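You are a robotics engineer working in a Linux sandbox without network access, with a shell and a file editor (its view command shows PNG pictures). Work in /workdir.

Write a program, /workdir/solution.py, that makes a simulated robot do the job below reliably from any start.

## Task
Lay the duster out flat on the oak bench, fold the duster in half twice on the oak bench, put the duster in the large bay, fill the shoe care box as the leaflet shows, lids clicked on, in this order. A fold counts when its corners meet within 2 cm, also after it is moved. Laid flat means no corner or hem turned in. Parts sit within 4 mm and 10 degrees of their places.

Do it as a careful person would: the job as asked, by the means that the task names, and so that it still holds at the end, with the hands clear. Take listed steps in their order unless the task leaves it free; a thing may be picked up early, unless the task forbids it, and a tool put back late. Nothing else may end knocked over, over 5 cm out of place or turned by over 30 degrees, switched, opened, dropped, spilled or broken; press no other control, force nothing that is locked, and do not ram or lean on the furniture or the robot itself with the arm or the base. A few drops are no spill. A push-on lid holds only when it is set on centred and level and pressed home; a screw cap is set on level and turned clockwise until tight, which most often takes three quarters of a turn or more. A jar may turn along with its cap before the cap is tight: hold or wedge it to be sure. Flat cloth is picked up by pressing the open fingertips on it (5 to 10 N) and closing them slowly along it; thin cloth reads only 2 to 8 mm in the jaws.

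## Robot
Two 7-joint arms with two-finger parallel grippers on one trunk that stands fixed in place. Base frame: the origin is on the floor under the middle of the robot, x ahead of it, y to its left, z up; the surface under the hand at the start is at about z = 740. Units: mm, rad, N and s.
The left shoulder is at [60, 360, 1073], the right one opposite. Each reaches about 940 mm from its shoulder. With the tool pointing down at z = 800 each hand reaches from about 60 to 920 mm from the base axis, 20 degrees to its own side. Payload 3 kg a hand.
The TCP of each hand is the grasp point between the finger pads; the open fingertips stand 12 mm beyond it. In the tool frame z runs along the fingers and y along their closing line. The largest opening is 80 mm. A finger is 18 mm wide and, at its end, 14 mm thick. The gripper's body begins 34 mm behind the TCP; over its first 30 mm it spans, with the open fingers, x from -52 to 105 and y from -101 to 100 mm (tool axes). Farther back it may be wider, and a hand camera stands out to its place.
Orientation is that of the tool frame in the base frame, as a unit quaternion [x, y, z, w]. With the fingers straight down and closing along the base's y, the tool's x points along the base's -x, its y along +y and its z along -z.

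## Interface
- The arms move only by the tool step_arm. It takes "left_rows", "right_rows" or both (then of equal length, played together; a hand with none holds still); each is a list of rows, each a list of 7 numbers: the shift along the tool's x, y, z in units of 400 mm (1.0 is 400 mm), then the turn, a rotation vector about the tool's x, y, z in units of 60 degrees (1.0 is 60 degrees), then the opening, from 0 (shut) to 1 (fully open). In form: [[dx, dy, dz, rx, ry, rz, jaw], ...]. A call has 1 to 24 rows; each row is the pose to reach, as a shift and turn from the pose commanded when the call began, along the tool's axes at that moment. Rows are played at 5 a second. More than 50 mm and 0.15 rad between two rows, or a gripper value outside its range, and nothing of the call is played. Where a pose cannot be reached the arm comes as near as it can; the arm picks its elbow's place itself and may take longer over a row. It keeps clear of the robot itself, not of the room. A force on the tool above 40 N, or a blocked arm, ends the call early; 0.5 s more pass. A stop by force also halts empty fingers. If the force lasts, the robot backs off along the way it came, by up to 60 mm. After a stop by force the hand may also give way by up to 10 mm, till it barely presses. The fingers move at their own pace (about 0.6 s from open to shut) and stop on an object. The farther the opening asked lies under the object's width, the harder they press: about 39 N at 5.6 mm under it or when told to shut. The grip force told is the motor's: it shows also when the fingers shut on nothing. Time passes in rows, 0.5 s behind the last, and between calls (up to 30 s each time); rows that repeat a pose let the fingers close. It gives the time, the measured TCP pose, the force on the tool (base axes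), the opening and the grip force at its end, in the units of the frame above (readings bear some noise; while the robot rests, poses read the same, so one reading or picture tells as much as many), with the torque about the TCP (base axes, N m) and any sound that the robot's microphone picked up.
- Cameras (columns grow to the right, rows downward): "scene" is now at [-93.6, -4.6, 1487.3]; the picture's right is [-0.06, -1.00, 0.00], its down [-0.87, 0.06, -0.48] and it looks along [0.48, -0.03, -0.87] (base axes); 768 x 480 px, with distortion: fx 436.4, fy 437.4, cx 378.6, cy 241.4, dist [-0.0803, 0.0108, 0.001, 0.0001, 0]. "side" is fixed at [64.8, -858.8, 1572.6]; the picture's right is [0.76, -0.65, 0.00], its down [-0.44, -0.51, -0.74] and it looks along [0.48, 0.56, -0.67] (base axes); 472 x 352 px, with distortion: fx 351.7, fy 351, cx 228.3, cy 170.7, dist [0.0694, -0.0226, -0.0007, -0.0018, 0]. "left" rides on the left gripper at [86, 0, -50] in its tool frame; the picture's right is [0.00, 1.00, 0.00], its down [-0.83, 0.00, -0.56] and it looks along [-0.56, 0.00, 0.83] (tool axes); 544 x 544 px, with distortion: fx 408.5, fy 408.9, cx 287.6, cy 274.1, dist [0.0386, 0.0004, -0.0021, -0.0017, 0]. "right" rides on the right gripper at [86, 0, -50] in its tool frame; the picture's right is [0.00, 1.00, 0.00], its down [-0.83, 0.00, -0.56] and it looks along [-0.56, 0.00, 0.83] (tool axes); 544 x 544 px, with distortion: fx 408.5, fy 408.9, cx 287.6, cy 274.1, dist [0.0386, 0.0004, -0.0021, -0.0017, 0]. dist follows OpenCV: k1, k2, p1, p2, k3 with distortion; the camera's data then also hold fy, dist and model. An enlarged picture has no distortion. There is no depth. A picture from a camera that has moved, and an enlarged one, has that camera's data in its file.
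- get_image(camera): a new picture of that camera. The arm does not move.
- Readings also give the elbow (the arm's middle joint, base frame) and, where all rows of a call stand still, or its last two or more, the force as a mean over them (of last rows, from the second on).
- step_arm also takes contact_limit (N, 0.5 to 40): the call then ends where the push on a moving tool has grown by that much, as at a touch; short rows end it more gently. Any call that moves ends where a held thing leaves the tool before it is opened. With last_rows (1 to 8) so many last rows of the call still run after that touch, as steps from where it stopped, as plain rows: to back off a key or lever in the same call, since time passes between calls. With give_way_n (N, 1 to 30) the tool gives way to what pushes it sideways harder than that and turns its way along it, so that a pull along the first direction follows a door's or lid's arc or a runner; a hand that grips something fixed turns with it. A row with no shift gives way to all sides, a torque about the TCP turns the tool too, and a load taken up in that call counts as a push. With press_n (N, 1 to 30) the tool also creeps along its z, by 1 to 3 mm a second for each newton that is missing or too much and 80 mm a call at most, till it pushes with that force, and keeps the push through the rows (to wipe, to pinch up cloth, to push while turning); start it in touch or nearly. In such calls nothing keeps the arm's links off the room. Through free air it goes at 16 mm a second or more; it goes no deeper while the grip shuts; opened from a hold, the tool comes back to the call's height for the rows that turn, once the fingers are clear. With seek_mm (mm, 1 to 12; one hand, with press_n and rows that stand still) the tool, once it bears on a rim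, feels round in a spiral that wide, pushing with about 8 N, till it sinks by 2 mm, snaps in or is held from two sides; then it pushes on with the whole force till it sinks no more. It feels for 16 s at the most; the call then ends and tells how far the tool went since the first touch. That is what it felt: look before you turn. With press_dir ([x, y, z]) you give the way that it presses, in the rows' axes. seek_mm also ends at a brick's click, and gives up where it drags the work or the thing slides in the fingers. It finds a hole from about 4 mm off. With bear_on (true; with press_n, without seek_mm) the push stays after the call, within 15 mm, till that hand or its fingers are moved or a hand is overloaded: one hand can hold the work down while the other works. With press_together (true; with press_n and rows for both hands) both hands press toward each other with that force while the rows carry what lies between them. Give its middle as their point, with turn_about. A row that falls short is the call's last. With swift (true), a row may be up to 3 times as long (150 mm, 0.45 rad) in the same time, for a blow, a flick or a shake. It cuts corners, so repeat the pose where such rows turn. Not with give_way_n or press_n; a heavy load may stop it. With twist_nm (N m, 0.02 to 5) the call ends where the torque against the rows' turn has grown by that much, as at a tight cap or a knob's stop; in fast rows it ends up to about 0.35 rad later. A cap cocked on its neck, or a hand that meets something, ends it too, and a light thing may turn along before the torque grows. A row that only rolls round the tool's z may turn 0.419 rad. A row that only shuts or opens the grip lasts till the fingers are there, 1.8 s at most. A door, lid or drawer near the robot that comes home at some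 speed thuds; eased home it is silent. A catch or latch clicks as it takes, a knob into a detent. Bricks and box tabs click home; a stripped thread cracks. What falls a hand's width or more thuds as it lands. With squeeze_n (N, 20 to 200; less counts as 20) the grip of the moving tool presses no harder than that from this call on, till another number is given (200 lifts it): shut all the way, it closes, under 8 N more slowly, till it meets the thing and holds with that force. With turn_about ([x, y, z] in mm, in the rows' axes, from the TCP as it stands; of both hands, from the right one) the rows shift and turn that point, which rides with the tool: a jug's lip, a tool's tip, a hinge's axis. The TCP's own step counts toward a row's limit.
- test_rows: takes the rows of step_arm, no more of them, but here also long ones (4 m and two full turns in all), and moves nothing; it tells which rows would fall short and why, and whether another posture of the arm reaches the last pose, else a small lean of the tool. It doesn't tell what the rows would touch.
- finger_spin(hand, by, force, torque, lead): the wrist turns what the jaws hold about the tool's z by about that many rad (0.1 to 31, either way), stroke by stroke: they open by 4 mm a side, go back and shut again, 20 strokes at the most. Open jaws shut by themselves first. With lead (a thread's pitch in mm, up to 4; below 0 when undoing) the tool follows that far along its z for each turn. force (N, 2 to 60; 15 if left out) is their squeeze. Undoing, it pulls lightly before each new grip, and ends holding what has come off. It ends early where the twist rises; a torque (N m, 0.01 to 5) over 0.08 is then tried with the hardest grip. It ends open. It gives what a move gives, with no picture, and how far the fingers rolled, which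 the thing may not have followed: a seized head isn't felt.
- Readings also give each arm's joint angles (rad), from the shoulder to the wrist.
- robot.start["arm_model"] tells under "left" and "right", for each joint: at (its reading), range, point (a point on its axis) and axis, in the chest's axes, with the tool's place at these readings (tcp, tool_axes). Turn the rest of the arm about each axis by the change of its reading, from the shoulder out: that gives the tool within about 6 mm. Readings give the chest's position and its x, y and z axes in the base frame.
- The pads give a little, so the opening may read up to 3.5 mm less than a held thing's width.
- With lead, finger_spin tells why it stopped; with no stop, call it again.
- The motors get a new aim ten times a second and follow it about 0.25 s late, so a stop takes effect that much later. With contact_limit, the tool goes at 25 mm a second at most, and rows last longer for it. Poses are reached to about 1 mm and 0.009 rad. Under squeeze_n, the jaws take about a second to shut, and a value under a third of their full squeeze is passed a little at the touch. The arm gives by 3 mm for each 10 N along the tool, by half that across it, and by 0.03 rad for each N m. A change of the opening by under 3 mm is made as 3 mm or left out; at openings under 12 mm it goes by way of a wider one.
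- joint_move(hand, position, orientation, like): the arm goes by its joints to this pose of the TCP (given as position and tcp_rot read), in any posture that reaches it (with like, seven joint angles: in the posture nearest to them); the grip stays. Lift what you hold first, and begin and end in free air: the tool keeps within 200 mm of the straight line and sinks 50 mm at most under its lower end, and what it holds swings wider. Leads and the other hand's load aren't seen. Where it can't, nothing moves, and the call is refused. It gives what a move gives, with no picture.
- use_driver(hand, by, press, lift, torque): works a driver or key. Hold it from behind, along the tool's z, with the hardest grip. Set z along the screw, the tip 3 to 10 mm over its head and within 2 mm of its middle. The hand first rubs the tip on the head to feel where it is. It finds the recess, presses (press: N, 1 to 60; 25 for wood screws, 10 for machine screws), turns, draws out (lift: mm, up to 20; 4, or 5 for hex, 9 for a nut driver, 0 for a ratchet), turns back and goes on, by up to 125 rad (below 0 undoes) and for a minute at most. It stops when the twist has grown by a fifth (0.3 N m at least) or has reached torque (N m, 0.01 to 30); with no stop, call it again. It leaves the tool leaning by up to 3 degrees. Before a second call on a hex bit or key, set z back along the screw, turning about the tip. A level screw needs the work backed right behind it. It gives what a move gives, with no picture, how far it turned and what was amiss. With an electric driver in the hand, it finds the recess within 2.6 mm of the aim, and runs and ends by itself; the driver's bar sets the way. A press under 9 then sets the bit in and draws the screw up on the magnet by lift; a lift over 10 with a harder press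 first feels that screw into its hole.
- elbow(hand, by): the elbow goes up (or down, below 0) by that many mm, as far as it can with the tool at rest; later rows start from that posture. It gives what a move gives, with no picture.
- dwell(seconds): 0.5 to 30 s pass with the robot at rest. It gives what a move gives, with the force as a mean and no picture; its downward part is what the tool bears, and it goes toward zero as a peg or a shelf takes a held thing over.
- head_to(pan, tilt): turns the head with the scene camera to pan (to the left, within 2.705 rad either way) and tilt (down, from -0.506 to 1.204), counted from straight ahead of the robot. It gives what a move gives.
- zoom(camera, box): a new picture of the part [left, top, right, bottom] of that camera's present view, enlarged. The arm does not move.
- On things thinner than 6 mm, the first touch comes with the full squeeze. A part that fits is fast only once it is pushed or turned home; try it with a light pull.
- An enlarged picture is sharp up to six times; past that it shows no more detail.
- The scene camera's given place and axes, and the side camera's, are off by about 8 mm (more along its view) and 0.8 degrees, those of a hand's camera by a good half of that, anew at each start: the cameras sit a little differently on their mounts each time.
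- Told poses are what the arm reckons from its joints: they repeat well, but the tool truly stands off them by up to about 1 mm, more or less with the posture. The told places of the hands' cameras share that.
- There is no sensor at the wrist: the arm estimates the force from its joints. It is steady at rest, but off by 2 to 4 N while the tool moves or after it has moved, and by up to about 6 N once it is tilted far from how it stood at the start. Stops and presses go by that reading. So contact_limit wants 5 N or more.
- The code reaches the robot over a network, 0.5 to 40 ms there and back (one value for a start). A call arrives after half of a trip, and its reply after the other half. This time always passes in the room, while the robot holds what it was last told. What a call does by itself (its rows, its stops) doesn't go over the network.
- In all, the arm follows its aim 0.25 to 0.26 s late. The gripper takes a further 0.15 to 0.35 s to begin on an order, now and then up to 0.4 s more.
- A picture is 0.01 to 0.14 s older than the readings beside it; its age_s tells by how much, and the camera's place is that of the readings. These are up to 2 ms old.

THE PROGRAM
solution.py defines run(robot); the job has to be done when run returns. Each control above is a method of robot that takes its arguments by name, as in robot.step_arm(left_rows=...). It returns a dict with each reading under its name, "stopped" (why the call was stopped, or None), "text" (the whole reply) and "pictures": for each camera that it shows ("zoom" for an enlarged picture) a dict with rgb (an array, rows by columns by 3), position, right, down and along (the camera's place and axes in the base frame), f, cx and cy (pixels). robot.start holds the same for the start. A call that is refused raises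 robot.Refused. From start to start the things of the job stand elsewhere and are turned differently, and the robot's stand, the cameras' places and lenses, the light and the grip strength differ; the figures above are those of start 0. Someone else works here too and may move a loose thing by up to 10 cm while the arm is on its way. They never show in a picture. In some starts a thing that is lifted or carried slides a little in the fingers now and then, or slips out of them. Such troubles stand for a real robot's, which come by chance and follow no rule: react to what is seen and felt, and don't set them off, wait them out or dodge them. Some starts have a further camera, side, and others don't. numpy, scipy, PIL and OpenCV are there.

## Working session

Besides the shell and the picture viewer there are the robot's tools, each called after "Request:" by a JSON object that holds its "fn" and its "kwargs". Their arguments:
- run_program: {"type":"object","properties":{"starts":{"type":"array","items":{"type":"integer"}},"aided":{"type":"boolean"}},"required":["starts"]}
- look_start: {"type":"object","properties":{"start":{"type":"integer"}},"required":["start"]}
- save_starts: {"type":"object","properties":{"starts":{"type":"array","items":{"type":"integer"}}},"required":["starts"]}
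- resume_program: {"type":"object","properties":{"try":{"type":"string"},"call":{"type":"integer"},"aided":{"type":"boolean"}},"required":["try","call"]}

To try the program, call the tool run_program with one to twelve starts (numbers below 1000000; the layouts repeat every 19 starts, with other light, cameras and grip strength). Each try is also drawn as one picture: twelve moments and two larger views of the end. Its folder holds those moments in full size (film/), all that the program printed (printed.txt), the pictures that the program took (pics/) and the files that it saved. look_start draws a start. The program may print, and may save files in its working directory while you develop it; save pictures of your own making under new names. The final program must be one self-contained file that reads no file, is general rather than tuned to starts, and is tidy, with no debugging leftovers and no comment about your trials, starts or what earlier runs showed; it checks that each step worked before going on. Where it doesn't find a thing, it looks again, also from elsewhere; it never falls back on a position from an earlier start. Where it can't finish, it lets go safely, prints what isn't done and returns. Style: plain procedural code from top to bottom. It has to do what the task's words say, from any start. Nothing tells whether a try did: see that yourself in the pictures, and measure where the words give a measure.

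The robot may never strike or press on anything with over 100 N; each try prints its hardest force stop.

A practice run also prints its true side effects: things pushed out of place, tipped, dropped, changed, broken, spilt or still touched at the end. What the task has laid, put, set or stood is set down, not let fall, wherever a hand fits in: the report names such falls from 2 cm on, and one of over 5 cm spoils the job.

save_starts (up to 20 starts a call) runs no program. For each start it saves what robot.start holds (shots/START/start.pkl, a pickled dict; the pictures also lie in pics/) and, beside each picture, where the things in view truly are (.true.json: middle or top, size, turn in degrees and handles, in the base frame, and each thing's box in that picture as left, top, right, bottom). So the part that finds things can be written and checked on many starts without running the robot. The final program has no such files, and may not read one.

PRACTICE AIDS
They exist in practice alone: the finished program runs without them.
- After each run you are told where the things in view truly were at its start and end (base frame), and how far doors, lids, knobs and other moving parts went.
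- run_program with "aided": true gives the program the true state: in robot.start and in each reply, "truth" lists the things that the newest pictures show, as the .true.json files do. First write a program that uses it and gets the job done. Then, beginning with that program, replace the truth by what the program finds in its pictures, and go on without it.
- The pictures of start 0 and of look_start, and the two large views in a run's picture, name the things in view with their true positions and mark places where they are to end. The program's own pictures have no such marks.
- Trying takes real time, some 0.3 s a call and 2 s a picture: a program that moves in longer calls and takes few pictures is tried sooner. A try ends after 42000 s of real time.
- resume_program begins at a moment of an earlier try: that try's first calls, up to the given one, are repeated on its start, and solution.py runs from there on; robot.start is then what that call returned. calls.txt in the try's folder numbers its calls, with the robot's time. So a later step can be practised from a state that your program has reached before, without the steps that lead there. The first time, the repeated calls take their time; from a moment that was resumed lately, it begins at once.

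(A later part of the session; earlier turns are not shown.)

```bash
cd /workdir; cat src/d_work.py
```

```text
# ---------------------------------------------------------------- handling the duster

def has_cloth(hand):
    return now.jaw[hand] == 0 and opening(hand) > 0.6


def carry(ways, step=45.0):
    """A move with cloth in the hands."""
    go(ways, step)
    if any(not has_cloth(hand) or np.linalg.norm(position(hand) - way[-1][0]) > 15 for hand, way in ways.items()):
        raise Stuck('the duster slipped or caught')


def rolled(turn, way, degrees):
    """The rotation with the finger on the side of a bearing lowered."""
    return Rot.from_rotvec(np.radians(degrees) * unit(way + 90)) * turn


def drawn_back(p, turn, least=0):
    """The rotation, tipped so that the wrist stays clear of the trunk."""
    return Rot.from_rotvec([0, max(np.radians(least), np.arcsin(np.clip((380 - p[0]) / 210, 0, 0.65))), 0]) * turn


def touch_down(grips, jaw, height):
    travel({hand: [(at(p, BENCH + 60), leaned(hand, p, turn), jaw)] for hand, (p, turn) in grips.items()})
    go({hand: [(at(p, BENCH + height), None, None)] for hand, (p, _) in grips.items()}, step=25)
    if any(position(hand)[2] > BENCH + height + 12 for hand in grips):
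        raise Stuck('something is in the way of the fingers')


def let_fall(hands, jaw, lift=100):
    """Opens the fingers on the bench and draws back."""
    play({hand: [(position(hand) - lift * t * now.turn[hand].apply(UP), now.turn[hand], jaw) for t in (0, 0, 0.2, 0.6, 1)]
          for hand in hands})


def pinched(hands, thinnest=0.6):
    """Whether all these hands have a hem; if not, they let go again."""
    if any(now.reading[hand + '_gripper_force'] < 25 for hand in hands):
        stay(hands, 2, 0, squeeze_n=60)
    note('pinched', [(hand, position(hand), opening(hand)) for hand in hands])
    if all(thinnest < opening(hand) < 14 for hand in hands):
        if rise(hands, 4) or all(map(has_cloth, hands)) and rise(hands, 4):
            return True
    let_fall(hands, 40)
    return False


def pinch(grips, jaw=40, height=16):
    """Presses the open fingertips on the cloth and closes them along it."""
    touch_down(grips, jaw, height)
    play({hand: [(position(hand), now.turn[hand], wide) for wide in [jaw] * (height - 13) + [0]] for hand in grips},
         press_n=7, squeeze_n=60)
    return pinched(list(grips))


def work_place():
    """The middle of the far hem of a duster that is spread between the box and the tray."""
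    right, left = placed(BOX_RIM[:, :3], now.box)[:, 1].max() + 165, now.tray[:, 1].min() - 180
    x = min(now.edge + 305, max(660, now.edge + 285), now.leaflet[0] - 100)
    return np.array([x, min(max(40, right), left), BENCH])


def raised_tip(hand, first, tip):
    """A tip of the outline in a first picture, found again by a hand's camera and placed at its true height."""
    pic = picture(hand)
    note_keep(hand[0], pic)
    rim = outline(pic, tip.at, 110)
    best, least = tip, 12.0
    for other in tips(rim) if rim is not None else []:
        slopes = [(view['at'] - t.at) / (view['at'][2] - t.at[2]) for view, t in ((first, tip), (pic, other))]
        gap, closing = other.at - tip.at, slopes[0] - slopes[1]
        height = np.clip(gap @ closing / (closing @ closing + 0.02), 0, 25)
        miss = np.linalg.norm(gap - height * closing)
        if miss < least and abs(wrap(other.inward - tip.inward)) < 40:
            other.at = other.at + height * slopes[1]
            other.inward += wrap(tip.inward - other.inward) / 2
            best, least = other, miss
    note_corner('tip %s %s' % (_fmt([least, best.inward, *best.hems]), _fmt([tip.flaw, tip.inward])), best.at)
    return best


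def take_corner(hand, way, across):
    """Pinches the corner that sticks out farthest along a bearing: across its first hem, or else by its point."""
    for deeper in (0, 0, 2, 3):
        pic, rim = look_at_duster()
        found = [tip for tip in tips(rim) if tip.flaw < 6] or tips(rim)
        if not found:
            break
        tip = max(found, key=lambda tip: tip.at @ unit(way) - 5 * tip.flaw)
        turn = leaned(hand, tip.at, facing(tip.inward + (-45 if across else 90)))
        travel({hand: [(at(tip.at, BENCH + 160), turn, 40)]})
        travel({hand: [(at(tip.at, BENCH + 105), None, None)]})
        tip = raised_tip(hand, pic, tip)
        if across:
            heading = tip.hems[0] - 8
            if pinch({hand: (tip.at + 14 * unit(heading) + (11 + deeper) * unit(heading + 90), facing(heading))}):
                return
        elif pinch({hand: (tip.at + (11 + deeper) * unit(tip.inward), facing(tip.inward + 90))}):
            return
        park(hand)
    raise Stuck('no corner of the duster could be picked up')


def lay_out(headings):
    """Hangs the duster from two corners, pulls their hem taut and draws it over the bench's edge onto the bench."""
    far, y, _ = work_place()

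    def held_at(x, half, z):
        return {hand: (p, drawn_back(p, facing(headings[hand])), None)
                for hand in HANDS for p in [np.array([x, y + SIDE[hand] * half, BENCH + z])]}

    x = now.edge + 130
    carry(together({hand: (position(hand) + 120 * UP, None, None) for hand in HANDS},
                   held_at(x, 92, 355), held_at(x, 107, 355)), 38)
    go(together(held_at(x, 146, 355)), step=10, contact_limit=7)
    half = apart(position('left'), position('right')) / 2 - 3
    note('span', 2 * half + 6)
    way = [(now.edge - 25, 355), (now.edge - 25, 245), (now.edge + 30, 160), (now.edge + 110, 90), (far - 60, 55), (far, 22)]
    carry(together(*(held_at(x, half, z) for x, z in way)), 32)
    let_fall(HANDS, 36)
    now.duster = np.array([far - 135, y, BENCH])


def smooth_corner(hand, way):
    """Presses down the ridge that a hand has left beneath it in a hem which faces along a bearing."""
    p, out = at(position(hand), BENCH), unit(way)
    go({hand: [(p + 11 * out + z * UP, None, 0) for z in (50, 30)]})
    go({hand: [(p + 5 * out + 24 * UP, None, None), (p + out + 14 * UP, None, None)]}, step=4)
    stay([hand], 3, press_n=6)
    move(hand, p + 110 * UP, jaw=60)


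def spread_duster():
    """Lays the duster out flat and gives its outline."""
    for _ in range(3):
        take_corner('left', -45, across=False)
        p = position('left')
        carry({'left': [(p + 70 * UP, None, None), (at(p + [30, 155, 0], BENCH + 110), facing(-70), None)]}, 35)
        take_corner('right', -105, across=True)
        lay_out({'left': 68, 'right': 65})
        smooth_corner('right', -25)
        park(*HANDS)
        flat = folded_as(DUSTER, DUSTER, 2)
        if flat is not None:
            return flat
    raise Stuck('the duster does not lie flat')


def fold_forward(flat):
    """Folds the near half onto the far one and gives the strip's outline."""
    for deeper in (0, 1, 2):
        near_right, far_right, far_left, near_left = flat.corners
        way = bearing(near_left - near_right) - 90
        corners, ahead = {'left': near_left, 'right': near_right}, unit(way)
        inward = {hand: way - 90 * SIDE[hand] for hand in HANDS}
        travel({hand: [(at(p + 25 * ahead, BENCH + 140), facing(inward[hand]), 40)] for hand, p in corners.items()})
        corners = {hand: corner_seen(hand, p, (way, inward[hand])) for hand, p in corners.items()}
        if all(p is not None for p in corners.values()) and pinch(
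                {hand: (p + (12 + deeper) * ahead + 15 * unit(inward[hand]), facing(inward[hand])) for hand, p in corners.items()}):
            break
        park(*HANDS)
        flat = folded_as(DUSTER, DUSTER, 4) or flat
    else:
        raise Stuck("the duster's hem could not be picked up")

    def arc(corners, share):
        middle, across = (corners['left'] + corners['right']) / 2, unit(bearing(corners['left'] - corners['right']))
        ends = {hand: middle + (SIDE[hand] * half + 1) * across - 25 * unit(bearing(across) - 90) for hand in HANDS}
        return {hand: [(at(start[hand] * (1 - t) + end * t, BENCH + 15 + 6 * t + 105 * abs(np.sin(np.pi * t)) ** 0.9), None, None)
                       for t in share] for hand, end in ends.items()}

    # The pinch has drawn the whole duster nearer, so its far corners are looked at again on the way.
    start = {hand: position(hand) for hand in HANDS}
    half = apart(*start.values()) / 2 + 1.5
    corners = {'left': far_left - 17 * ahead, 'right': far_right - 17 * ahead}
    carry(arc(corners, np.arange(1, 14) / 16))
    for hand, p in corners.items():
        seen = corner_seen(hand, p, (way + 180, inward[hand]), 3, 35)
        note('guess', hand, None if seen is None else p - seen)
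        corners[hand] = p if seen is None or apart(p, seen) > 25 else seen
    carry(arc(corners, np.arange(14, 17) / 16))

    # The fingers have left ridges in the hem, which they stroke out toward the corners and press flat.
    stay(HANDS, 2, 36)
    go({hand: [(position(hand) + 45 * ahead - 3 * unit(inward[hand]) - 2 * UP, None, None)] for hand in HANDS}, step=10)
    stay(HANDS, 5, press_n=7)
    park(*HANDS)
    now.duster = now.duster + 55 * ahead
    strip = folded_as(DUSTER / 2 - 2, DUSTER, 5)
    if strip is None:
        raise Stuck('the first fold is not even')
    return strip


def slide_duster(shape, goal, heading, turn):
    """Slides and turns the folded duster on the bench under the right hand's fingertips."""
    travel({'right': [(at(shape.middle, BENCH + 110), facing(heading), 80)]})
    move('right', at(shape.middle, BENCH + 23), step=30)
    stay(['right'], 5, press_n=7)
    note('slide from', position('right')[2], force('right')[2], turn)
    p, rows = position('right'), min(20, int(max(abs(turn) / 6, apart(shape.middle, goal) / 18)) + 2)
    play({'right': [(p + at(goal - shape.middle, 0) * t, facing(heading + turn * min(1, t / 0.85)), 80)
                    for t in np.linspace(0, 1, rows + 1)]}, press_n=7)
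    rise(['right'], 70)
    park('right')
    now.duster = goal


def turn_strip(strip):
    """Turns the strip so that it points away from the robot, with its fold on the left."""
    off, heading = strip.yaw + 90, 175
    for _ in range(4):
        slide_duster(strip, work_place() - [125, 0, 0], heading, -off)
        strip = folded_as(DUSTER, DUSTER / 2 - 2, 5)
        if strip is None:
            raise Stuck('the first fold has come apart')
        off, heading = strip.yaw, strip.yaw + 90
        if abs(off) < 8 and apart(strip.middle, work_place() - [125, 0, 0]) < 40:
            break
    return strip


def fold_middle(strip):
    """Lifts the strip by its middle, so that its halves hang together, and draws them over the bench's edge onto it."""
    press, trail = (7, 11)[variant() % 2], (0, 6)[variant() // 2 % 2]
    note('M', press, trail, 'true-est', (np.mean(true_things('duster')[0]['own_corners'], 0) - strip.middle)[0])
    way, width = strip.yaw, strip.sides[1::2].mean()
    middle = strip.middle + (width / 2 - 72) * unit(way - 90)
    touch_down({hand: (middle + 52.5 * unit(way + 90 * SIDE[hand]), facing(way - 90 * SIDE[hand], 10)) for hand in HANDS}, 80, 19)

    # The fingers raise a tall pleat while they press, and shut on it only when they are off the bench.
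    stay(HANDS, 6, press_n=press)
    note('pressing', [(position(hand)[2], force(hand)[2]) for hand in HANDS])
    play({hand: [(position(hand), now.turn[hand], jaw) for jaw in (80, 13)] for hand in HANDS}, press_n=press, squeeze_n=60)
    note_hand('right', 'closed1')
    go({hand: [(at(position(hand), BENCH + 28), None, max(13, opening(hand)))] for hand in HANDS})
    stay(HANDS, 2, 0, squeeze_n=60)
    note_hand('right', 'closed2')
    if not pinched(HANDS):
        raise Stuck("the duster's middle could not be picked up")
    half = apart(position('left'), position('right')) / 2
    x, y, _ = (position('left') + position('right')) / 2

    def held_at(x, y, z, way=0.0, least=0):
        return {hand: (p, drawn_back(p, facing(way - 90 * SIDE[hand], 10), least), None)
                for hand in HANDS for p in [at([x, y, 0] + half * unit(way + 90 * SIDE[hand]), BENCH + z)]}

    lane = max(y, -75)
    carry(together(held_at(x, y, 90, way), held_at(x, y, 175, way), held_at(now.edge - 28, lane, 175, 0, trail)), 25)
    note_hand('right', 'hang'); note([opening(hand) for hand in HANDS])
    way = ((-28, 95), (0, 78), (60, 65), (185, 45), (220, 28))
    carry(together(*(held_at(now.edge + x, lane, z, 0, trail) for x, z in way)), 18)
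    note_hand('right', 'landed2')
    let_fall(HANDS, 36)
    go({hand: [(position(hand) + [0, 30 * SIDE[hand], 40], None, 80)] for hand in HANDS})
    park(*HANDS)
    now.duster = np.array([now.edge + 175, lane, BENCH])
    return packet_seen(180)


def fold_twice(flat):
    return fold_middle(turn_strip(fold_forward(flat)))


def packet_seen(yaw):
    packet = folded_as(DUSTER / 2, DUSTER / 2 + 2, 8, yaw)
    if packet is None:
        raise Stuck('the duster does not lie folded in four')
    return packet


def beside_bay(packet, distance):
    """Slides the folded duster to a distance from the bay's middle, its fold toward it; gives its outline there."""
    for _ in range(4):
        bay, yaw = placed(BAY, now.box)[0], now.box[3] + 90
        way = next((way for way in yaw + np.arange(20) if (bay + distance * unit(way))[0] + 76 * np.abs(unit(way)).sum()
                    < now.leaflet[0] - 12), yaw + 20)
        if apart(packet.middle, bay + distance * unit(way)) < 14 and abs(way - packet.yaw) < 7:
            break
        slide_duster(packet, bay + distance * unit(way), 25 - (way - packet.yaw) / 2, way - packet.yaw)
        packet = packet_seen(way)
    return packet


def take_by_fold(packet):
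    """Pinches the crest of the second fold without pressing on it; tells whether both its layers are held."""
    crest, way = (packet.corners[0] + packet.corners[3]) / 2, packet.yaw
    for deeper, thinnest in ((0, 0.6), (3, 0.6), (6, 0.6)):
        travel({'right': [(at(crest, BENCH + 120), facing(way - 90), 30)]})
        pic = picture('right')
        note_keep('r', pic)
        rim = outline(pic, crest, 110, 8, strict=True)
        line = None if rim is None else hem(rim, crest, way + 90, -45, 45)
        if line is None:
            break
        note('spine', crossing(line, (crest, unit(way))) - crest, bearing(line[1]) - way - 90)
        crest = crossing(line, (crest, unit(way)))
        touch_down({'right': (crest + (8 + deeper) * unit(way), rolled(facing(way - 90), way + 180, 3))}, 30 + 2 * deeper, 20 - deeper * 0.7)
        stay(['right'], 2, 0, squeeze_n=60)
        if pinched(['right'], thinnest):
            return True
    park('right')
    return False


def stow_duster(packet):
    """Draws the folded duster by its fold over the wall of the large bay and lays it inside."""
    for _ in range(1):
        packet = beside_bay(packet, 222)
        if take_by_fold(packet):
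            break
        packet = packet_seen(packet.yaw)
    else:
        raise Stuck('the folded duster could not be picked up')

    def over_bay(y, z, share):
        way = now.box[3] + 90 + share * (packet.yaw - now.box[3] - 90)
        return at(placed(BAY, now.box)[0] + y * unit(way), BENCH + z), facing(way - 90), None

    carry({'right': [(at(position('right') - 10 * unit(packet.yaw), BENCH + 50), facing(packet.yaw - 90), None),
                     over_bay(105, 75, 1)]}, 22)
    if place_seen(picture('right'), now.box) is None:
        now.box = max((now.box, 0.3), spot_box(close_up(now.box, 260), now.box, 220), key=lambda found: found[1])[0]
        note('box moved', now.box)
    carry({'right': [over_bay(*point) for point in ((50, 75, 1), (5, 57, 0.7), (-46, 41, 0.3), (-66, 29, 0))]}, 22)
    let_fall(['right'], 30)
    park('right')
    _dev.yaw = now.box[3] + 90
    find_box()
    if not duster_in_bay():
        raise Stuck('the duster does not lie inside the bay')
```

```bash
cd /workdir; cat src/d_outline.py; cat dev/hook.py; cat dev/y1.py; cat dev/build.sh
```

```text
# ---------------------------------------------------------------- seeing the duster

DUSTER = 294.0  # the length of its hems


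def orange(pic, points):
    """Above zero where a point has the duster's colour: pinker than oak in its sheen, deeper in its folds."""
    bright, red, yellow = np.moveaxis(tones_at(pic, points), -1, 0)
    sheen = red - 0.2 * yellow + 0.25 * bright - 0.045
    deep = (red + 0.4 * yellow + 0.38 * np.maximum(bright, -1.0) - 0.25) / 3
    overexposed = np.where(bright + red + pic['oak'][:2].sum() > 5.53, (yellow - 0.1) / 2, -1)
    return np.where(in_view(pic, points), np.clip(np.max([sheen, deep, overexposed], axis=0), -0.06, 0.3), -0.06)


def behind_box(pic, points):
    rim_high = points + (pic['at'] - points) * (BENCH + 36 - points[..., 2:]) / (pic['at'][2] - points[..., 2:])
    return np.any([(np.abs(from_box(p))[..., :2] < [163, 108]).all(-1) for p in (points, rim_high)], axis=0)


def cloth_mask(pic, points, strict):
    """Where the duster shows. Strictly, a sharp edge has to part it from wood that is tinted by its light."""
    score = orange(pic, points)
    mask = ndimage.gaussian_filter(np.minimum(score, 0.06), 0.8) > 0
    if not strict or mask.sum() < 2500:
        return mask
    score = ndimage.gaussian_filter(score, 1.0)
    sure = ndimage.binary_erosion(score > 0.35 * np.percentile(score[mask], 70), iterations=2)
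    seeds = np.where(sure, 2, ndimage.binary_erosion(score < -0.01, border_value=1)).astype(np.int32)
    colours = cv2.GaussianBlur(tones_at(pic, points), (0, 0), 0.7) * [50, 260, 120] + [128, 60, 80]
    return cv2.watershed(np.clip(colours, 0, 255).astype(np.uint8), seeds) == 2


def outline(pic, centre, reach, z=2.0, strict=False, beside_box=True):
    """The duster's outline as it shows on a level plane: a point for each mm, anticlockwise; else None."""
    points = plane(centre[0] - reach, centre[0] + reach, centre[1] - reach, centre[1] + reach, BENCH + z, 1)
    disc = cv2.getStructuringElement(cv2.MORPH_ELLIPSE, (7, 7))
    mask = cloth_mask(pic, points, strict)
    mask[[0, -1]] = mask[:, [0, -1]] = False
    if beside_box:
        mask &= ~behind_box(pic, points)
    mask = ndimage.binary_fill_holes(cv2.morphologyEx(mask.astype(np.uint8), cv2.MORPH_CLOSE, disc)).astype(np.uint8)
    core = largest_patch(cv2.morphologyEx(mask, cv2.MORPH_OPEN, disc, iterations=3)).astype(np.uint8)
    if core.sum() < 2500:
        return None
    mask &= cv2.dilate(core, disc, iterations=5)
    rim = max(cv2.findContours(mask, cv2.RETR_EXTERNAL, cv2.CHAIN_APPROX_NONE)[0], key=len)[:, 0]
    rim = ndimage.gaussian_filter1d(points[rim[:, 1], rim[:, 0]], 1.0, axis=0, mode='wrap')
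    along = np.r_[0, np.cumsum(np.linalg.norm(np.diff(rim, axis=0), axis=1))]
    return np.stack([np.interp(np.arange(along[-1]), along, v) for v in rim.T], 1)


def line_through(points):
    """A point and the direction of the straight line that most of the points follow, in their order."""
    dx, dy, x, y = cv2.fitLine(points[:, :2].astype(np.float32), cv2.DIST_L1, 0, 0.01, 0.001)[:, 0]
    way = np.array([dx, dy, 0.0])
    return np.array([x, y, points[0, 2]], float), way * np.sign(way @ (points[-1] - points[0]))


def crossing(a, b):
    (p, u), (q, v) = a, b
    return p + u * np.cross(q - p, v)[2] / np.cross(u, v)[2]


def hem(rim, p, way, begin, end, within=20):
    """The line that an outline follows near a stretch of the line from p along a bearing; else None."""
    along, across = (rim - p) @ unit(way), (rim - p) @ unit(way + 90)
    aligned_with = np.abs((np.roll(rim, -3, 0) - np.roll(rim, 3, 0)) @ unit(way)) > 4.5
    near = np.flatnonzero((along > begin) & (along < end) & (np.abs(across) < within) & aligned_with)
    return line_through(rim[near[np.argsort(along[near])]]) if len(near) > 0.45 * (end - begin) else None


def corner_seen(hand, p, ways, begin=10, end=70):
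    """Where two hems cross in a hand's picture that should leave p along these bearings; else None."""
    pic = picture(hand)
    note_keep(hand[0], pic)
    rim = outline(pic, p, 130, strict=True)
    if rim is None:
        return None
    rim = rim[in_view(pic, rim, 6)]
    close = rim[np.linalg.norm((rim - p)[:, :2], axis=1) < 60]
    if not len(close):
        return None
    p = close[(close @ (unit(ways[0]) + unit(ways[1]))).argmin()]
    lines = [hem(rim, p, way, begin, end, 24) for way in ways]
    if any(line is None for line in lines):
        return None
    p = crossing(*((line[0], unit(way)) for line, way in zip(lines, ways)))
    note_corner(hand, p)
    return p if in_view(pic, p, 14) else None


def tips(rim):
    """An outline's points that may be corners, with the bearings of their hems and how far from square they are."""
    ahead, behind = np.roll(rim, -14, 0) - rim, rim - np.roll(rim, 14, 0)
    bend = np.degrees(np.arctan2(np.cross(behind, ahead)[:, 2], (behind * ahead).sum(1)))
    found = []
    for i in np.flatnonzero((bend > 50) & (bend == ndimage.maximum_filter1d(bend, 25, mode='wrap'))):
        sides = [np.take(rim, i + way * np.arange(4, 26), 0, mode='wrap') for way in (1, -1)]
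        lines = [line_through(side) for side in sides]
        angle = wrap(bearing(lines[1][1]) - bearing(lines[0][1]), 180)
        if 35 < angle < 135 and apart(crossing(*lines), rim[i]) < 7:
            crooked = sum(np.abs(np.cross(side - p, way)[:, 2]).mean() for side, (p, way) in zip(sides, lines))
            found.append(SimpleNamespace(
                at=crossing(*lines), hems=[bearing(way) for _, way in lines], inward=bearing(lines[0][1]) + angle / 2,
                flaw=abs(angle - 90) / 15 + 2 * crooked + apart(crossing(*lines), rim[i]) / 2))
    return found


def sheet(rim, yaw=0.0):
    """An outline as four straight sides, anticlockwise from the near right corner for one who faces along yaw.

    Gives the corners, the sides' lengths and how far the outline strays from them; None if it has no such sides.
    """
    middle, size, turn = cv2.minAreaRect(rim[:, :2].astype(np.float32))
    yaw = wrap(turn, yaw, 90)
    size = np.array(size[::-1] if round((yaw - turn) / 90) % 2 else size)
    rough = placed(np.c_[size / 2 * [[-1, -1], [1, -1], [1, 1], [-1, 1]], np.zeros(4)], [*middle, rim[0, 2], yaw])
    lines = [hem(rim, rough[i], yaw + 90 * i, 0.12 * size[i % 2], 0.88 * size[i % 2]) for i in range(4)]
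    if any(line is None for line in lines):
        return None
    corners = np.array([crossing(lines[i - 1], lines[i]) for i in range(4)])
    inside = np.min([np.cross(way, rim - p)[:, 2] for p, way in lines], axis=0)
    return SimpleNamespace(
        corners=corners, middle=corners.mean(0), stray=float(np.abs(inside).max()),
        sides=np.array([apart(corners[i], corners[i - 3]) for i in range(4)]),
        yaw=yaw + np.mean([wrap(bearing(way) - yaw - 90 * i) for i, (_, way) in enumerate(lines)]))


def look_at_duster(z=2.0):
    """A picture and the duster's outline in it, looked for where it was last and then all round."""
    for pic, reach in zip(views(now.duster, 240), (240, 330, 330)):
        rim = outline(pic, now.duster, reach, z)
        note_keep('s', pic)
        if rim is not None and np.abs(rim - now.duster)[:, :2].max() < reach - 4:
            now.duster = (rim.min(0) + rim.max(0)) / 2
            return pic, rim
    raise Stuck('the duster is not in sight')


def folded_as(length, width, z, yaw=0.0):
    """The duster's four sides if it lies on the bench as a rectangle of about this size and height; else None."""
    look_at_bench()
    pic, rim = look_at_duster(z)
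    for rim in (rim, outline(pic, now.duster, 240, z, strict=True)):
        shape = None if rim is None else sheet(rim, yaw)
        note_sheet(shape)
        if shape and np.abs(shape.sides - [length, width] * 2).max() < 3 + 4 * z and shape.stray < 9 + 2 * z:
            return shape
    return None


def duster_in_bay():
    """Whether the duster shows as a small square within the bay's walls."""
    bay = placed(BAY, now.box)[0]
    for pic in views(bay, 240):
        rim = outline(pic, bay, 220, 16, strict=True, beside_box=False)
        note_keep('s', pic)
        if rim is not None:
            rim = from_box(rim) - BAY
            note('bay', _cloth(), rim.min(0)[:2], rim.max(0)[:2])
            if (np.abs(rim[:, :2]) < [102, 108]).all() and np.ptp(rim[:, :2], axis=0).min() > 115:
                return True
    return False


import os, re, sys, time, json, pickle, traceback
_log = open('log.txt', 'w')
_t0 = time.time()
NAME = {'tin': 'polish tin', 'lid': 'polish lid', 'brush': 'shining brush', 'dauber': 'polish dauber', 'fallen dauber': 'polish dauber'}
def _fmt(x):
    if isinstance(x, np.ndarray): x = x.tolist()
    if isinstance(x, (float, np.floating)): return ('%.2f' if abs(x) < 1 else '%.1f') % x
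    if isinstance(x, (list, tuple)): return '[' + ','.join(_fmt(v) for v in x) + ']'
    return str(x)
def note(*a):
    _log.write('%d|%.0f ' % (_dev.calls, _dev.time) + ' '.join(_fmt(x) for x in a) + '\n'); _log.flush()
_dev = SimpleNamespace(calls=0, time=0, truth=[], pics=0)
def startno():
    m = re.search(r'start(\d+)', os.getcwd())
    return int(m.group(1)) if m else int(os.environ.get('MOCK', 0))
def true_things(name): return [x for x in _dev.truth if x['name'] == NAME.get(name, name)]
def truth(kind, near):
    t = true_things(kind)
    if not t: return ''
    t = min(t, key=lambda x: apart(x['centre'], near))
    return 'true-est ' + _fmt([t['centre'][0] - near[0], t['centre'][1] - near[1], t['foot_top_z'][1] - near[2]]) + ' tilt %s' % t['tilt']
def truth_box(pose, found):
    t = true_things('shoe care box')
    if not t: return ''
    p = placed(from_box(pose[:3]), [*t[0]['centre'][:2], BENCH, wrap(t[0]['yaw'] + 90, now.box[3], 180)])[0]
    return 'true-est ' + _fmt((p - found[:3])[:2])
class _Wrap:
    def __init__(s, robot): s._r = robot; s.start = robot.start; s.Refused = robot.Refused
    def __getattr__(s, name):
        def call(**kw):
            r = getattr(s._r, name)(**kw); _dev.calls += 1; _dev.time = r.get('time', _dev.time)
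            if r.get('pictures'):
                _dev.pics += 1
                t = r.get('truth'); _dev.truth = (t['things'] if isinstance(t, dict) else t) or []
            elif name != 'test_rows':
                extra = [l for l in r['text'].split('\n') if l and not l.startswith(('left_', 'right_', 'time', 'chest', 'head', 'left joints', 'right joints', 'stops so far')) and 'as much as was asked' not in l]
                if extra: note('  TEXT', ' / '.join(e[:230] for e in extra))
            return r
        return call
def note_save():
    pickle.dump({k: v for k, v in vars(now).items() if k not in ('robot', 'reading')}, open('state_%03d.pkl' % _dev.calls, 'wb'))
def _load(robot, f):
    vars(now).update(pickle.load(open('/workdir/runs/' + f, 'rb'))); now.robot, now.reading = robot, robot.start
def _begin(robot):
    now.robot, now.reading, now.stowed, now.sideways = robot, robot.start, [], []
    now.turn = {hand: rotation(hand) for hand in HANDS}; now.jaw = {hand: 80 for hand in HANDS}
    now.mount = {camera: np.zeros(6) for camera in ('left', 'right', 'scene')}
def note_keep(name, pic):
    d = {k: v for k, v in pic.items() if isinstance(k, str)}; d['truth'] = _dev.truth
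    pickle.dump(d, open('my_%03d%s.pkl' % (_dev.calls, name), 'wb'))
def note_corner(tag, p):
    d = true_things('duster')
    if not d: return note('corner', tag, p)
    c = np.array(d[0]['own_corners']); near = [i for i in range(4) if apart(c[i], p) < 40]
    note('corner', tag, p, 'true-est', ['c%d' % i + _fmt((c[i] - p).round().astype(int)) for i in near])
def _layers(d):
    c = np.array(d[0]['own_corners'], float)
    return c[[1, 2, 3, 0]]   # top, bottom, second, third
def _cloth():
    d = true_things('duster')
    if not d: return ''
    c = np.array(d[0]['own_corners']); pairs = [(i, j) for i in range(4) for j in range(i)]
    far = max(np.linalg.norm(c[i] - c[j]) for i, j in pairs); flat = max(apart(c[i], c[j]) for i, j in pairs); l = _layers(d)
    m = [1, -_dev.side, 1]
    if far < 80: return 'SPREAD %.0f/%.0f' % (far, flat) + _fmt((placed(l[:3] - l[3], [0, 0, 0, -_dev.yaw]) * m).round().astype(int)) + ' z%d' % l[3][2]
    if d[0]['lies_open'] < 0.6 and apart(c[0], c[1]) < 70: return 'FOLD1 L' + _fmt(placed(c[1] - c[0], [0, 0, 0, -_dev.yaw])[0].round().astype(int)) + ' R' + _fmt(placed(c[2] - c[3], [0, 0, 0, -_dev.yaw])[0].round().astype(int)) + _fmt(c[[0, 3], 2].astype(int))
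    return 'OPEN %s ' % d[0]['lies_open'] + _fmt(c.astype(int))
_dev.yaw = 0; _dev.side = 1
def note_sheet(s):
    if s is not None: _dev.yaw = s.yaw
    note(_cloth(), s and (s.sides.round().astype(int), round(s.stray), round(s.yaw)))
def note_cloth(tag):
    note_keep('d', close_up(now.duster, 240)); note(tag, _cloth())
def note_hand(hand, tag):
    note_keep(hand[0], picture(hand)); d = true_things('duster')
    if d:
        c = np.array(d[0]['own_corners']); p = at(position(hand), BENCH)
        c = _layers(d); note(tag, ['TB23'[i] + _fmt(((c[i] - p) * [-1, 1, 1]).round().astype(int)) for i in (0, 3, 2, 1) if apart(c[i], p) < 185])
def note_drop(hand, name, way):
    if (hand, *name) in _dev.drop:
        _dev.drop.remove((hand, *name)); p = at(position(hand), way[0][0][2]); share = 0.45 + 0.1 * (variant() % 5)
        a, b = p + (way[0][0] - p) * share, p + (way[0][0] - p) * (share + 0.2)
        go({hand: [(p, None, None), (a, None, None), (b, None, 40)]}, step=25); note('DROP', hand, name); way[:] = [(b, now.turn[hand], None)]
def note_aim(name, offset):
    if not _dev.truth: return
    note_keep('a', picture('right')); t, b = true_things(name[0]), true_things('shoe care box')
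    if not t or not b: return
    t = min(t, key=lambda x: np.linalg.norm(np.array(x['centre']) - position('right')))
    g = placed(from_box(home(name)[:3]), [*b[0]['centre'][:2], BENCH, wrap(b[0]['yaw'] + 90, now.box[3], 180)])[0]
    top = position('right') + rotation('right').apply(offset)
    note('AIM', name[0], placed([t['centre'][0] - g[0], t['centre'][1] - g[1], t['foot_top_z'][1] - top[2]], [0, 0, 0, -heading_of('right')])[0], 'tilt', t['tilt'], 'side', np.median(now.sideways or [0]))
_dev.drop = []
def variant(): return STARTS.index(startno()) if startno() in globals().get('STARTS', []) else 0
_run = globals().get('run')
def print(*a): note('PRINT', *a)
def run(robot):
    try: (globals().get('main') or _run)(_Wrap(robot))
    except Exception:
        note(traceback.format_exc())
    note('END real', time.time() - _t0)
STARTS = [380, 381, 382, 383, 384, 385, 386, 387, 389, 391, 392, 395, 400, 399, 402, 401, 404, 403, 406, 405, 410, 408, 414, 411]
def main(robot):
    try:
        note('clock', time.time() % 100000)
        _begin(robot); get_bearings()
        stow_duster(fold_twice(spread_duster()))
    except Stuck as e: note('PRINT Stopped', e)
#!/bin/bash
# usage: dev/build.sh [extra experiment file]
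cd /workdir; cat src/[a-z]_*.py dev/hook.py $@ > solution.py; python3 -m py_compile solution.py && echo built
```

```bash
cd /workdir; cat src/e_parts.py src/f_run.py
```

```text
# ---------------------------------------------------------------- handling the parts

def obstacles(but):
    """Points on the leaflet's face, on the rims of the tray and the box, and on the tops of all parts but one."""
    points = [now.tray, placed(BOX_RIM[:, :3], now.box)]
    points += [stroke((z / 2, -212, z), (z / 2, 212, z), 60)[:, :3] + now.leaflet for z in range(10, 200, 15)]
    for name, pose in [*now.parts.items(), *((name, home(name)) for name in now.stowed)]:
        if name != but:
            rim = frame(-60, 60, -19, 19, 0, 20) if name[0] == 'brush' else ring(PARTS[name[0]].width / 2 + 0.5, 0)
            points.append(placed(rim[:, :3], pose))
    return np.vstack(points)


def clearance(p, turn, jaw, points):
    """How far the fingers and the gripper's body stay from points on the tops of things."""
    x, y, z = turn.inv().apply(points - p).T
    blocks = ((-9, 9, jaw / 2, jaw / 2 + 14, 12), (-11, 11, jaw / 2, jaw / 2 + 22, -10), (-52, 105, 0, 101, -34))
    return min(np.max([x0 - x, x - x1, y0 - abs(y), abs(y) - y1, z - z1], axis=0).min() for x0, x1, y0, y1, z1 in blocks)


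def grip_point(kind, pose, shift):
    return pose[:3] + shift * unit(pose[3]) + (12 - PARTS[kind].depth) * UP


def free_grip(hand, name, pose, pitches=(0,)):
    """A heading, a pitch and a shift along the part with which a hand has room to hold a part at this pose."""
    kind, points = name[0], obstacles(name)
    least = float(np.degrees(np.arcsin(np.clip((apart(pose, SHOULDER[hand]) - 765) / 200, 0, 0.55))))
    best = bearing(pose[:3] - SHOULDER[hand]) if least > 0 else 25.0 * (hand == 'right')
    if PARTS[kind].period:
        shifts = (0, -10, 10, -20, 20) if kind == 'brush' else (0,)
        best, options = 50, [(wrap(pose[3] + turn), 0, shift) for turn in (0, 180) for shift in shifts]
    else:
        options = [(best + turn, pitch, 0) for pitch in np.maximum(pitches, least)
                   for turn in range(-75, 76, 5) if abs(turn) <= 35 or pitch < 5]

    def merit(option):
        room = clearance(grip_point(kind, pose, option[2]), facing(*option[:2]), PARTS[kind].jaw, points)
        return min(room, 12) + 0.1 * min(room, 25) - 0.01 * abs(option[0] - best) - 0.1 * (option[1] + abs(option[2]))

    note('grip', hand, name, max(options, key=merit), merit(max(options, key=merit)))
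    return max(options, key=merit)


def part_seen(pic, kind, pose, reach, least, rise=0):
    """A part's pose in a hand camera's picture, or None if it is not near the guess."""
    pose = np.r_[pose[:3], bearing(pose[:3] - pic['at']) if kind == 'dauber' else pose[3]]
    found, score = fit(pic, PARTS[kind].edges, pose, (reach, reach, rise, min(6, PARTS[kind].period)))
    note('seen', kind, reach, rise, 'score', score, 'moved', found - pose, truth(kind, found))
    if score < least + 0.05 or np.abs(found - pose)[:3].max() > 6 or kind[0] == 'f': note_keep('q', dict(pic, guess=pose, kind=kind))
    return found if score > least else None


def place_seen(pic, pose):
    """Where a hand camera's picture shows a place in the box, or None if the box is not where it was."""
    edges = box_edges()
    edges = edges[in_view(pic, placed(edges[:, :3], now.box), 10)] - [*from_box(pose[:3])[:2], 0, 0, 0, 0]
    if len(edges) < 20:
        return None
    found, score = fit(pic, edges, [*pose[:2], BENCH, now.box[3]], (5, 5, 0, 2))
    note('place', len(edges), 'score', score, 'moved', found - [*pose[:2], BENCH, now.box[3]], truth_box(pose, found))
    if score < 0.3: note_keep('b', dict(pic, box=now.box))
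    return np.r_[found[:2], pose[2], pose[3] + found[3] - now.box[3]] if score > 0.22 else None


def holds(hand, kind):
    return now.jaw[hand] == 0 and abs(opening(hand) - PARTS[kind].width) < 3.5


def let_go(hand, jaw):
    stay([hand], 3, jaw)
    go({hand: [(position(hand) + 25 * UP, None, None), (position(hand) + 85 * UP, None, None)]}, step=30)


def relay():
    """The place on the bench where one hand stands a part for the other."""
    return at([min(600, now.leaflet[0] - 140), work_place()[1]], BENCH)


def pick(hand, name, heading, pitch, shift):
    """Grips a part and gives the middle of its top in the tool's frame; None if the part was not there."""
    kind, pose = name[0], now.parts[name]
    part = PARTS[kind]
    p = grip_point(kind, pose, shift)
    travel({hand: [(at(position(hand), max(position(hand)[2], BENCH + 170)), None, None),
                   (at(p, BENCH + 200), facing(heading, pitch), part.jaw)]})
    travel({hand: [(p + 85 * UP, None, None)]})
    pose = part_seen(picture(hand), kind, pose, 10, 0.3 if kind == 'fallen dauber' else 0.4)
    if pose is None:
        return None
    p = grip_point(kind, pose, shift)
    turn = facing(wrap(pose[3], heading, 180) if part.period else heading, pitch)
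    if (move(hand, p + (part.depth + 6) * UP, turn, step=25) and part_seen(picture(hand), kind, pose, 4, 0.22) is not None
            and move(hand, p, contact_limit=8)):
        stay([hand], 3, 0, squeeze_n=60)
        note('gripped', opening(hand), position(hand) - p)
        if holds(hand, kind):
            return rotation(hand).inv().apply(pose[:3] - position(hand))
    let_go(hand, part.jaw)
    return None


def bring(hand, name, offset, places, turn):
    """Carries a part low over the bench by way of these places; tells whether it is still held."""
    part, yaw = PARTS[name[0]], now.parts[name][3] - heading_of(hand)
    way = [(at(p, BENCH + part.carried) - turn.apply(offset), turn, None) for p in places]
    note_drop(hand, name, way)
    go({hand: [(at(position(hand), way[0][0][2]), None, None)] + way}, step=35)
    if holds(hand, name[0]) and np.linalg.norm(position(hand) - way[-1][0]) > 10:
        travel({hand: [way[-1]]})
    top = position(hand) + rotation(hand).apply(offset)
    now.parts[name] = np.r_[at(top, BENCH + floor_at(top) + part.height), yaw + heading_of(hand)]
    if not holds(hand, name[0]): note('LOST', name, top, opening(hand))
    return holds(hand, name[0])


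def put_down(hand, p, jaw):
    """Lowers a hand to p, or till its part bears on the bench, and takes it away empty."""
    move(hand, p + 14 * UP)
    move(hand, p - 1.5 * UP, step=2.5, contact_limit=6)
    note('set down', position(hand) - p, force(hand), opening(hand))
    let_go(hand, jaw)
    park(hand)


def set_down(hand, name, offset, turn):
    """Sets a held part on the bench where both hands reach it; tells whether that worked."""
    part = PARTS[name[0]]
    if not holds(hand, name[0]) or not bring(hand, name, offset, [relay()], turn):
        stay([hand], 1, part.jaw)
        return False
    put_down(hand, now.parts[name][:3] - rotation(hand).apply(offset), part.width + 16)
    return True


def nearer_hand(name):
    return 'left' if now.parts[name][1] > relay()[1] + 120 else 'right'


def stand_up(colour):
    """Lays a fallen dauber with its stem to the right, grips it aslant and stands it up; tells whether that worked."""
    name = ('fallen dauber', colour)
    hand = nearer_hand(name)
    offset = pick(hand, name, *free_grip(hand, name, now.parts[name]))
    if offset is None or not set_down(hand, name, offset, facing(heading_of(hand) + 90 - now.parts[name][3])):
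        return False
    if pick('right', name, now.parts[name][3], -40, 0) is None:
        return False
    p = at(position('right'), BENCH + 76)
    travel({'right': [(p, None, None), (p + 30 * UP, facing(heading_of('right'), 45), None)]})
    if not holds('right', 'dauber'):
        stay(['right'], 1, 42)
        return False
    put_down('right', p, 42)
    del now.parts[name]
    now.parts['dauber', colour] = np.r_[at(p, BENCH + PARTS['dauber'].height), 0]
    return True


def lowered(p):
    """Lowers the right hand to p as far as it goes freely, and gives the height that is left."""
    move('right', at(p, position('right')[2]))
    move('right', p - 1.5 * UP, step=3, contact_limit=7)
    note('lowered', position('right') - p, force('right'))
    return position('right')[2] - p[2]


def pushed_home(kind, p):
    """Takes the right hand with a part to p, feeling for the recess or pressing a lid on; tells whether it sits."""
    gap = lowered(p)
    if kind == 'lid':
        if 'snap' not in now.reading['text'] and gap < 8:
            stay(['right'], 6, press_n=30)
        if 'snap' not in now.reading['text'] and gap < 8:
            move('right', position('right') - 4 * UP, step=1)
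        note('pressed', position('right') - p, force('right'))
        return 'snap' in now.reading['text']
    for shift in (2.5, -2.5, 5, -5) if kind == 'brush' else ():
        if gap > 3:
            rise(['right'], 5)
            gap = lowered(p + shift * unit(heading_of('right')))
    if gap > 3 and kind != 'brush':
        stay(['right'], 3, press_n=9, seek_mm=4, press_dir=rotation('right').inv().apply(-UP).tolist())
        note('sought', position('right') - p, force('right'))
        gap = position('right')[2] - p[2]
        gap = lowered(at(position('right'), p[2])) if gap > 1 else gap
    return gap < 3


def seat(name, offset, heading, pitch):
    """Puts the part that the right hand has gripped in its place in the box; tells whether it sits there."""
    kind, goal = name[0], home(name)
    before = goal[:3] - 60 * unit(now.box[3])

    # The hand stops a little beyond the place, so that its camera sees both the part and the place.
    if not bring('right', name, offset, [before, goal[:3] + 35 * (pitch < 15) * unit(heading)], facing(heading, pitch)):
        return False
    pic = picture('right')
    goal = place_seen(pic, goal)

    # A round part is centred between the fingers, so where it shows there tells how far the camera errs sideways.
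    if kind in ('tin', 'lid'):
        held = part_seen(pic, kind, np.r_[position('right') + rotation('right').apply(offset), 0], 4, 0.4, 3)
        now.sideways += [] if held is None else [rotation('right').inv().apply(held[:3] - position('right'))[1]]
    if goal is not None:
        turn = facing(goal[3] if kind == 'brush' else heading, pitch)
        p = goal[:3] - turn.apply([offset[0], np.median(now.sideways or [0]), offset[2]])
        move('right', at(p, position('right')[2]), turn)
        note_aim(name, offset)
        if pushed_home(kind, p):
            let_go('right', PARTS[kind].width + (5 if kind in ('tin', 'lid') else 10))
            now.parts[name] = goal
            return part_seen(picture('right'), kind, goal, 4, 0.28) is not None
    if holds('right', kind):
        bring('right', name, offset, [before], now.turn['right'])
    return False


def pass_on(hand, name):
    """Takes a part from where it stands to the relay, or with the right hand into the box; tells whether that worked."""
    heading, pitch = now.box[3] + (90 if name[0] == 'brush' else 36), 0
    if hand == 'right' and name[0] == 'dauber':
        heading, pitch, _ = free_grip(hand, name, home(name), (0, 10, 20, 30))
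    grip = free_grip(hand, name, now.parts[name], [pitch])
    offset = pick(hand, name, *grip)
    if offset is None:
        return False
    if hand == 'left' or grip[1] != pitch:
        return set_down(hand, name, offset, now.turn[hand])
    if not seat(name, offset, heading, pitch):
        set_down(hand, name, offset, now.turn[hand])
        return False
    del now.parts[name]
    now.stowed.append(name)
    park(hand)
    return True


def fill(name):
    """Gets a part into the box: the left hand brings it over from the tray, the right one takes it on."""
    for _ in range(12):
        if name in now.parts and nearer_hand(name) == 'right':
            find_box()
        if not (pass_on(nearer_hand(name), name) if name in now.parts else stand_up(name[1])):
            look_around()
        if name in now.stowed:
            return
    raise Stuck('the %s %s does not go into its place' % name[::-1])


def out_of_place():
    """The parts that do not show in their places in the box."""
    find_box()
    missing = list(now.stowed)
    for pic in views(now.box, 200):
        note_keep('e', pic); note('final', [(name, round(fit(pic, PARTS[name[0]].edges, home(name), (3, 3, 0, 2))[1], 2)) for name in missing])
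        missing = [name for name in missing if ('lid', name[1]) not in now.stowed or name[0] != 'tin']
        missing = [name for name in missing if part_seen(pic, name[0], home(name), 3, 0.25) is None]
        if not missing:
            break
    return missing


# ---------------------------------------------------------------- the job

def get_bearings():
    for pan, tilt in ((0.0, 0.9), (0.08, 0.85), (-0.08, 0.95)):
        now.mount = {camera: np.zeros(6) for camera in (*HANDS, 'scene')}
        try:
            return survey(pan, tilt)
        except Stuck as trouble:
            note('survey', trouble)
            last = trouble
    raise last


def stand_clear():
    """Lowers what a hand still holds till it bears on something, lets go and takes the hands away."""
    for hand in HANDS:
        if now.jaw[hand] == 0 and opening(hand) > 0.6:
            move(hand, at(position(hand), BENCH + 25), step=5, contact_limit=6)
        stay([hand], 3, min(80, opening(hand) + 16))
    for hand in HANDS:
        move(hand, at(position(hand), max(position(hand)[2], BENCH + 200)))
        move(hand, [520, 380 * SIDE[hand], BENCH + 340], facing(0))


def run(robot):
    now.robot, now.reading, now.stowed, now.sideways = robot, robot.start, [], []
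    now.turn, now.jaw = {hand: rotation(hand) for hand in HANDS}, {hand: opening(hand) for hand in HANDS}
    names = [(kind, colour) for kind in ('tin', 'lid') for colour in COLOURS]
    names += [('brush', 'brown'), ('dauber', 'cream'), ('dauber', 'black')]
    left_to_do = ['laying the duster flat', 'folding it', 'putting it in the bay'] + ['the %s %s' % name[::-1] for name in names]
    try:
        get_bearings()
        note('edge', now.edge, now.leaflet, work_place(), 'VARIANT', variant()); note_save()
        flat = spread_duster()
        left_to_do.pop(0); note_save()
        packet = fold_twice(flat)
        left_to_do.pop(0); note_save()
        stow_duster(packet)
        left_to_do.pop(0); note_save()
        for name in names:
            note('=====', name)
            fill(name)
            left_to_do.pop(0); note_save()
        left_to_do += ['the %s %s' % name[::-1] for name in out_of_place()]
        left_to_do += [] if duster_in_bay() else ['putting the duster in the bay']
    except (Stuck, robot.Refused) as trouble:
        print('Stopped:', trouble)
    stand_clear()
    print('Not done: ' + ', '.join(left_to_do) if left_to_do else 'All done.')
```

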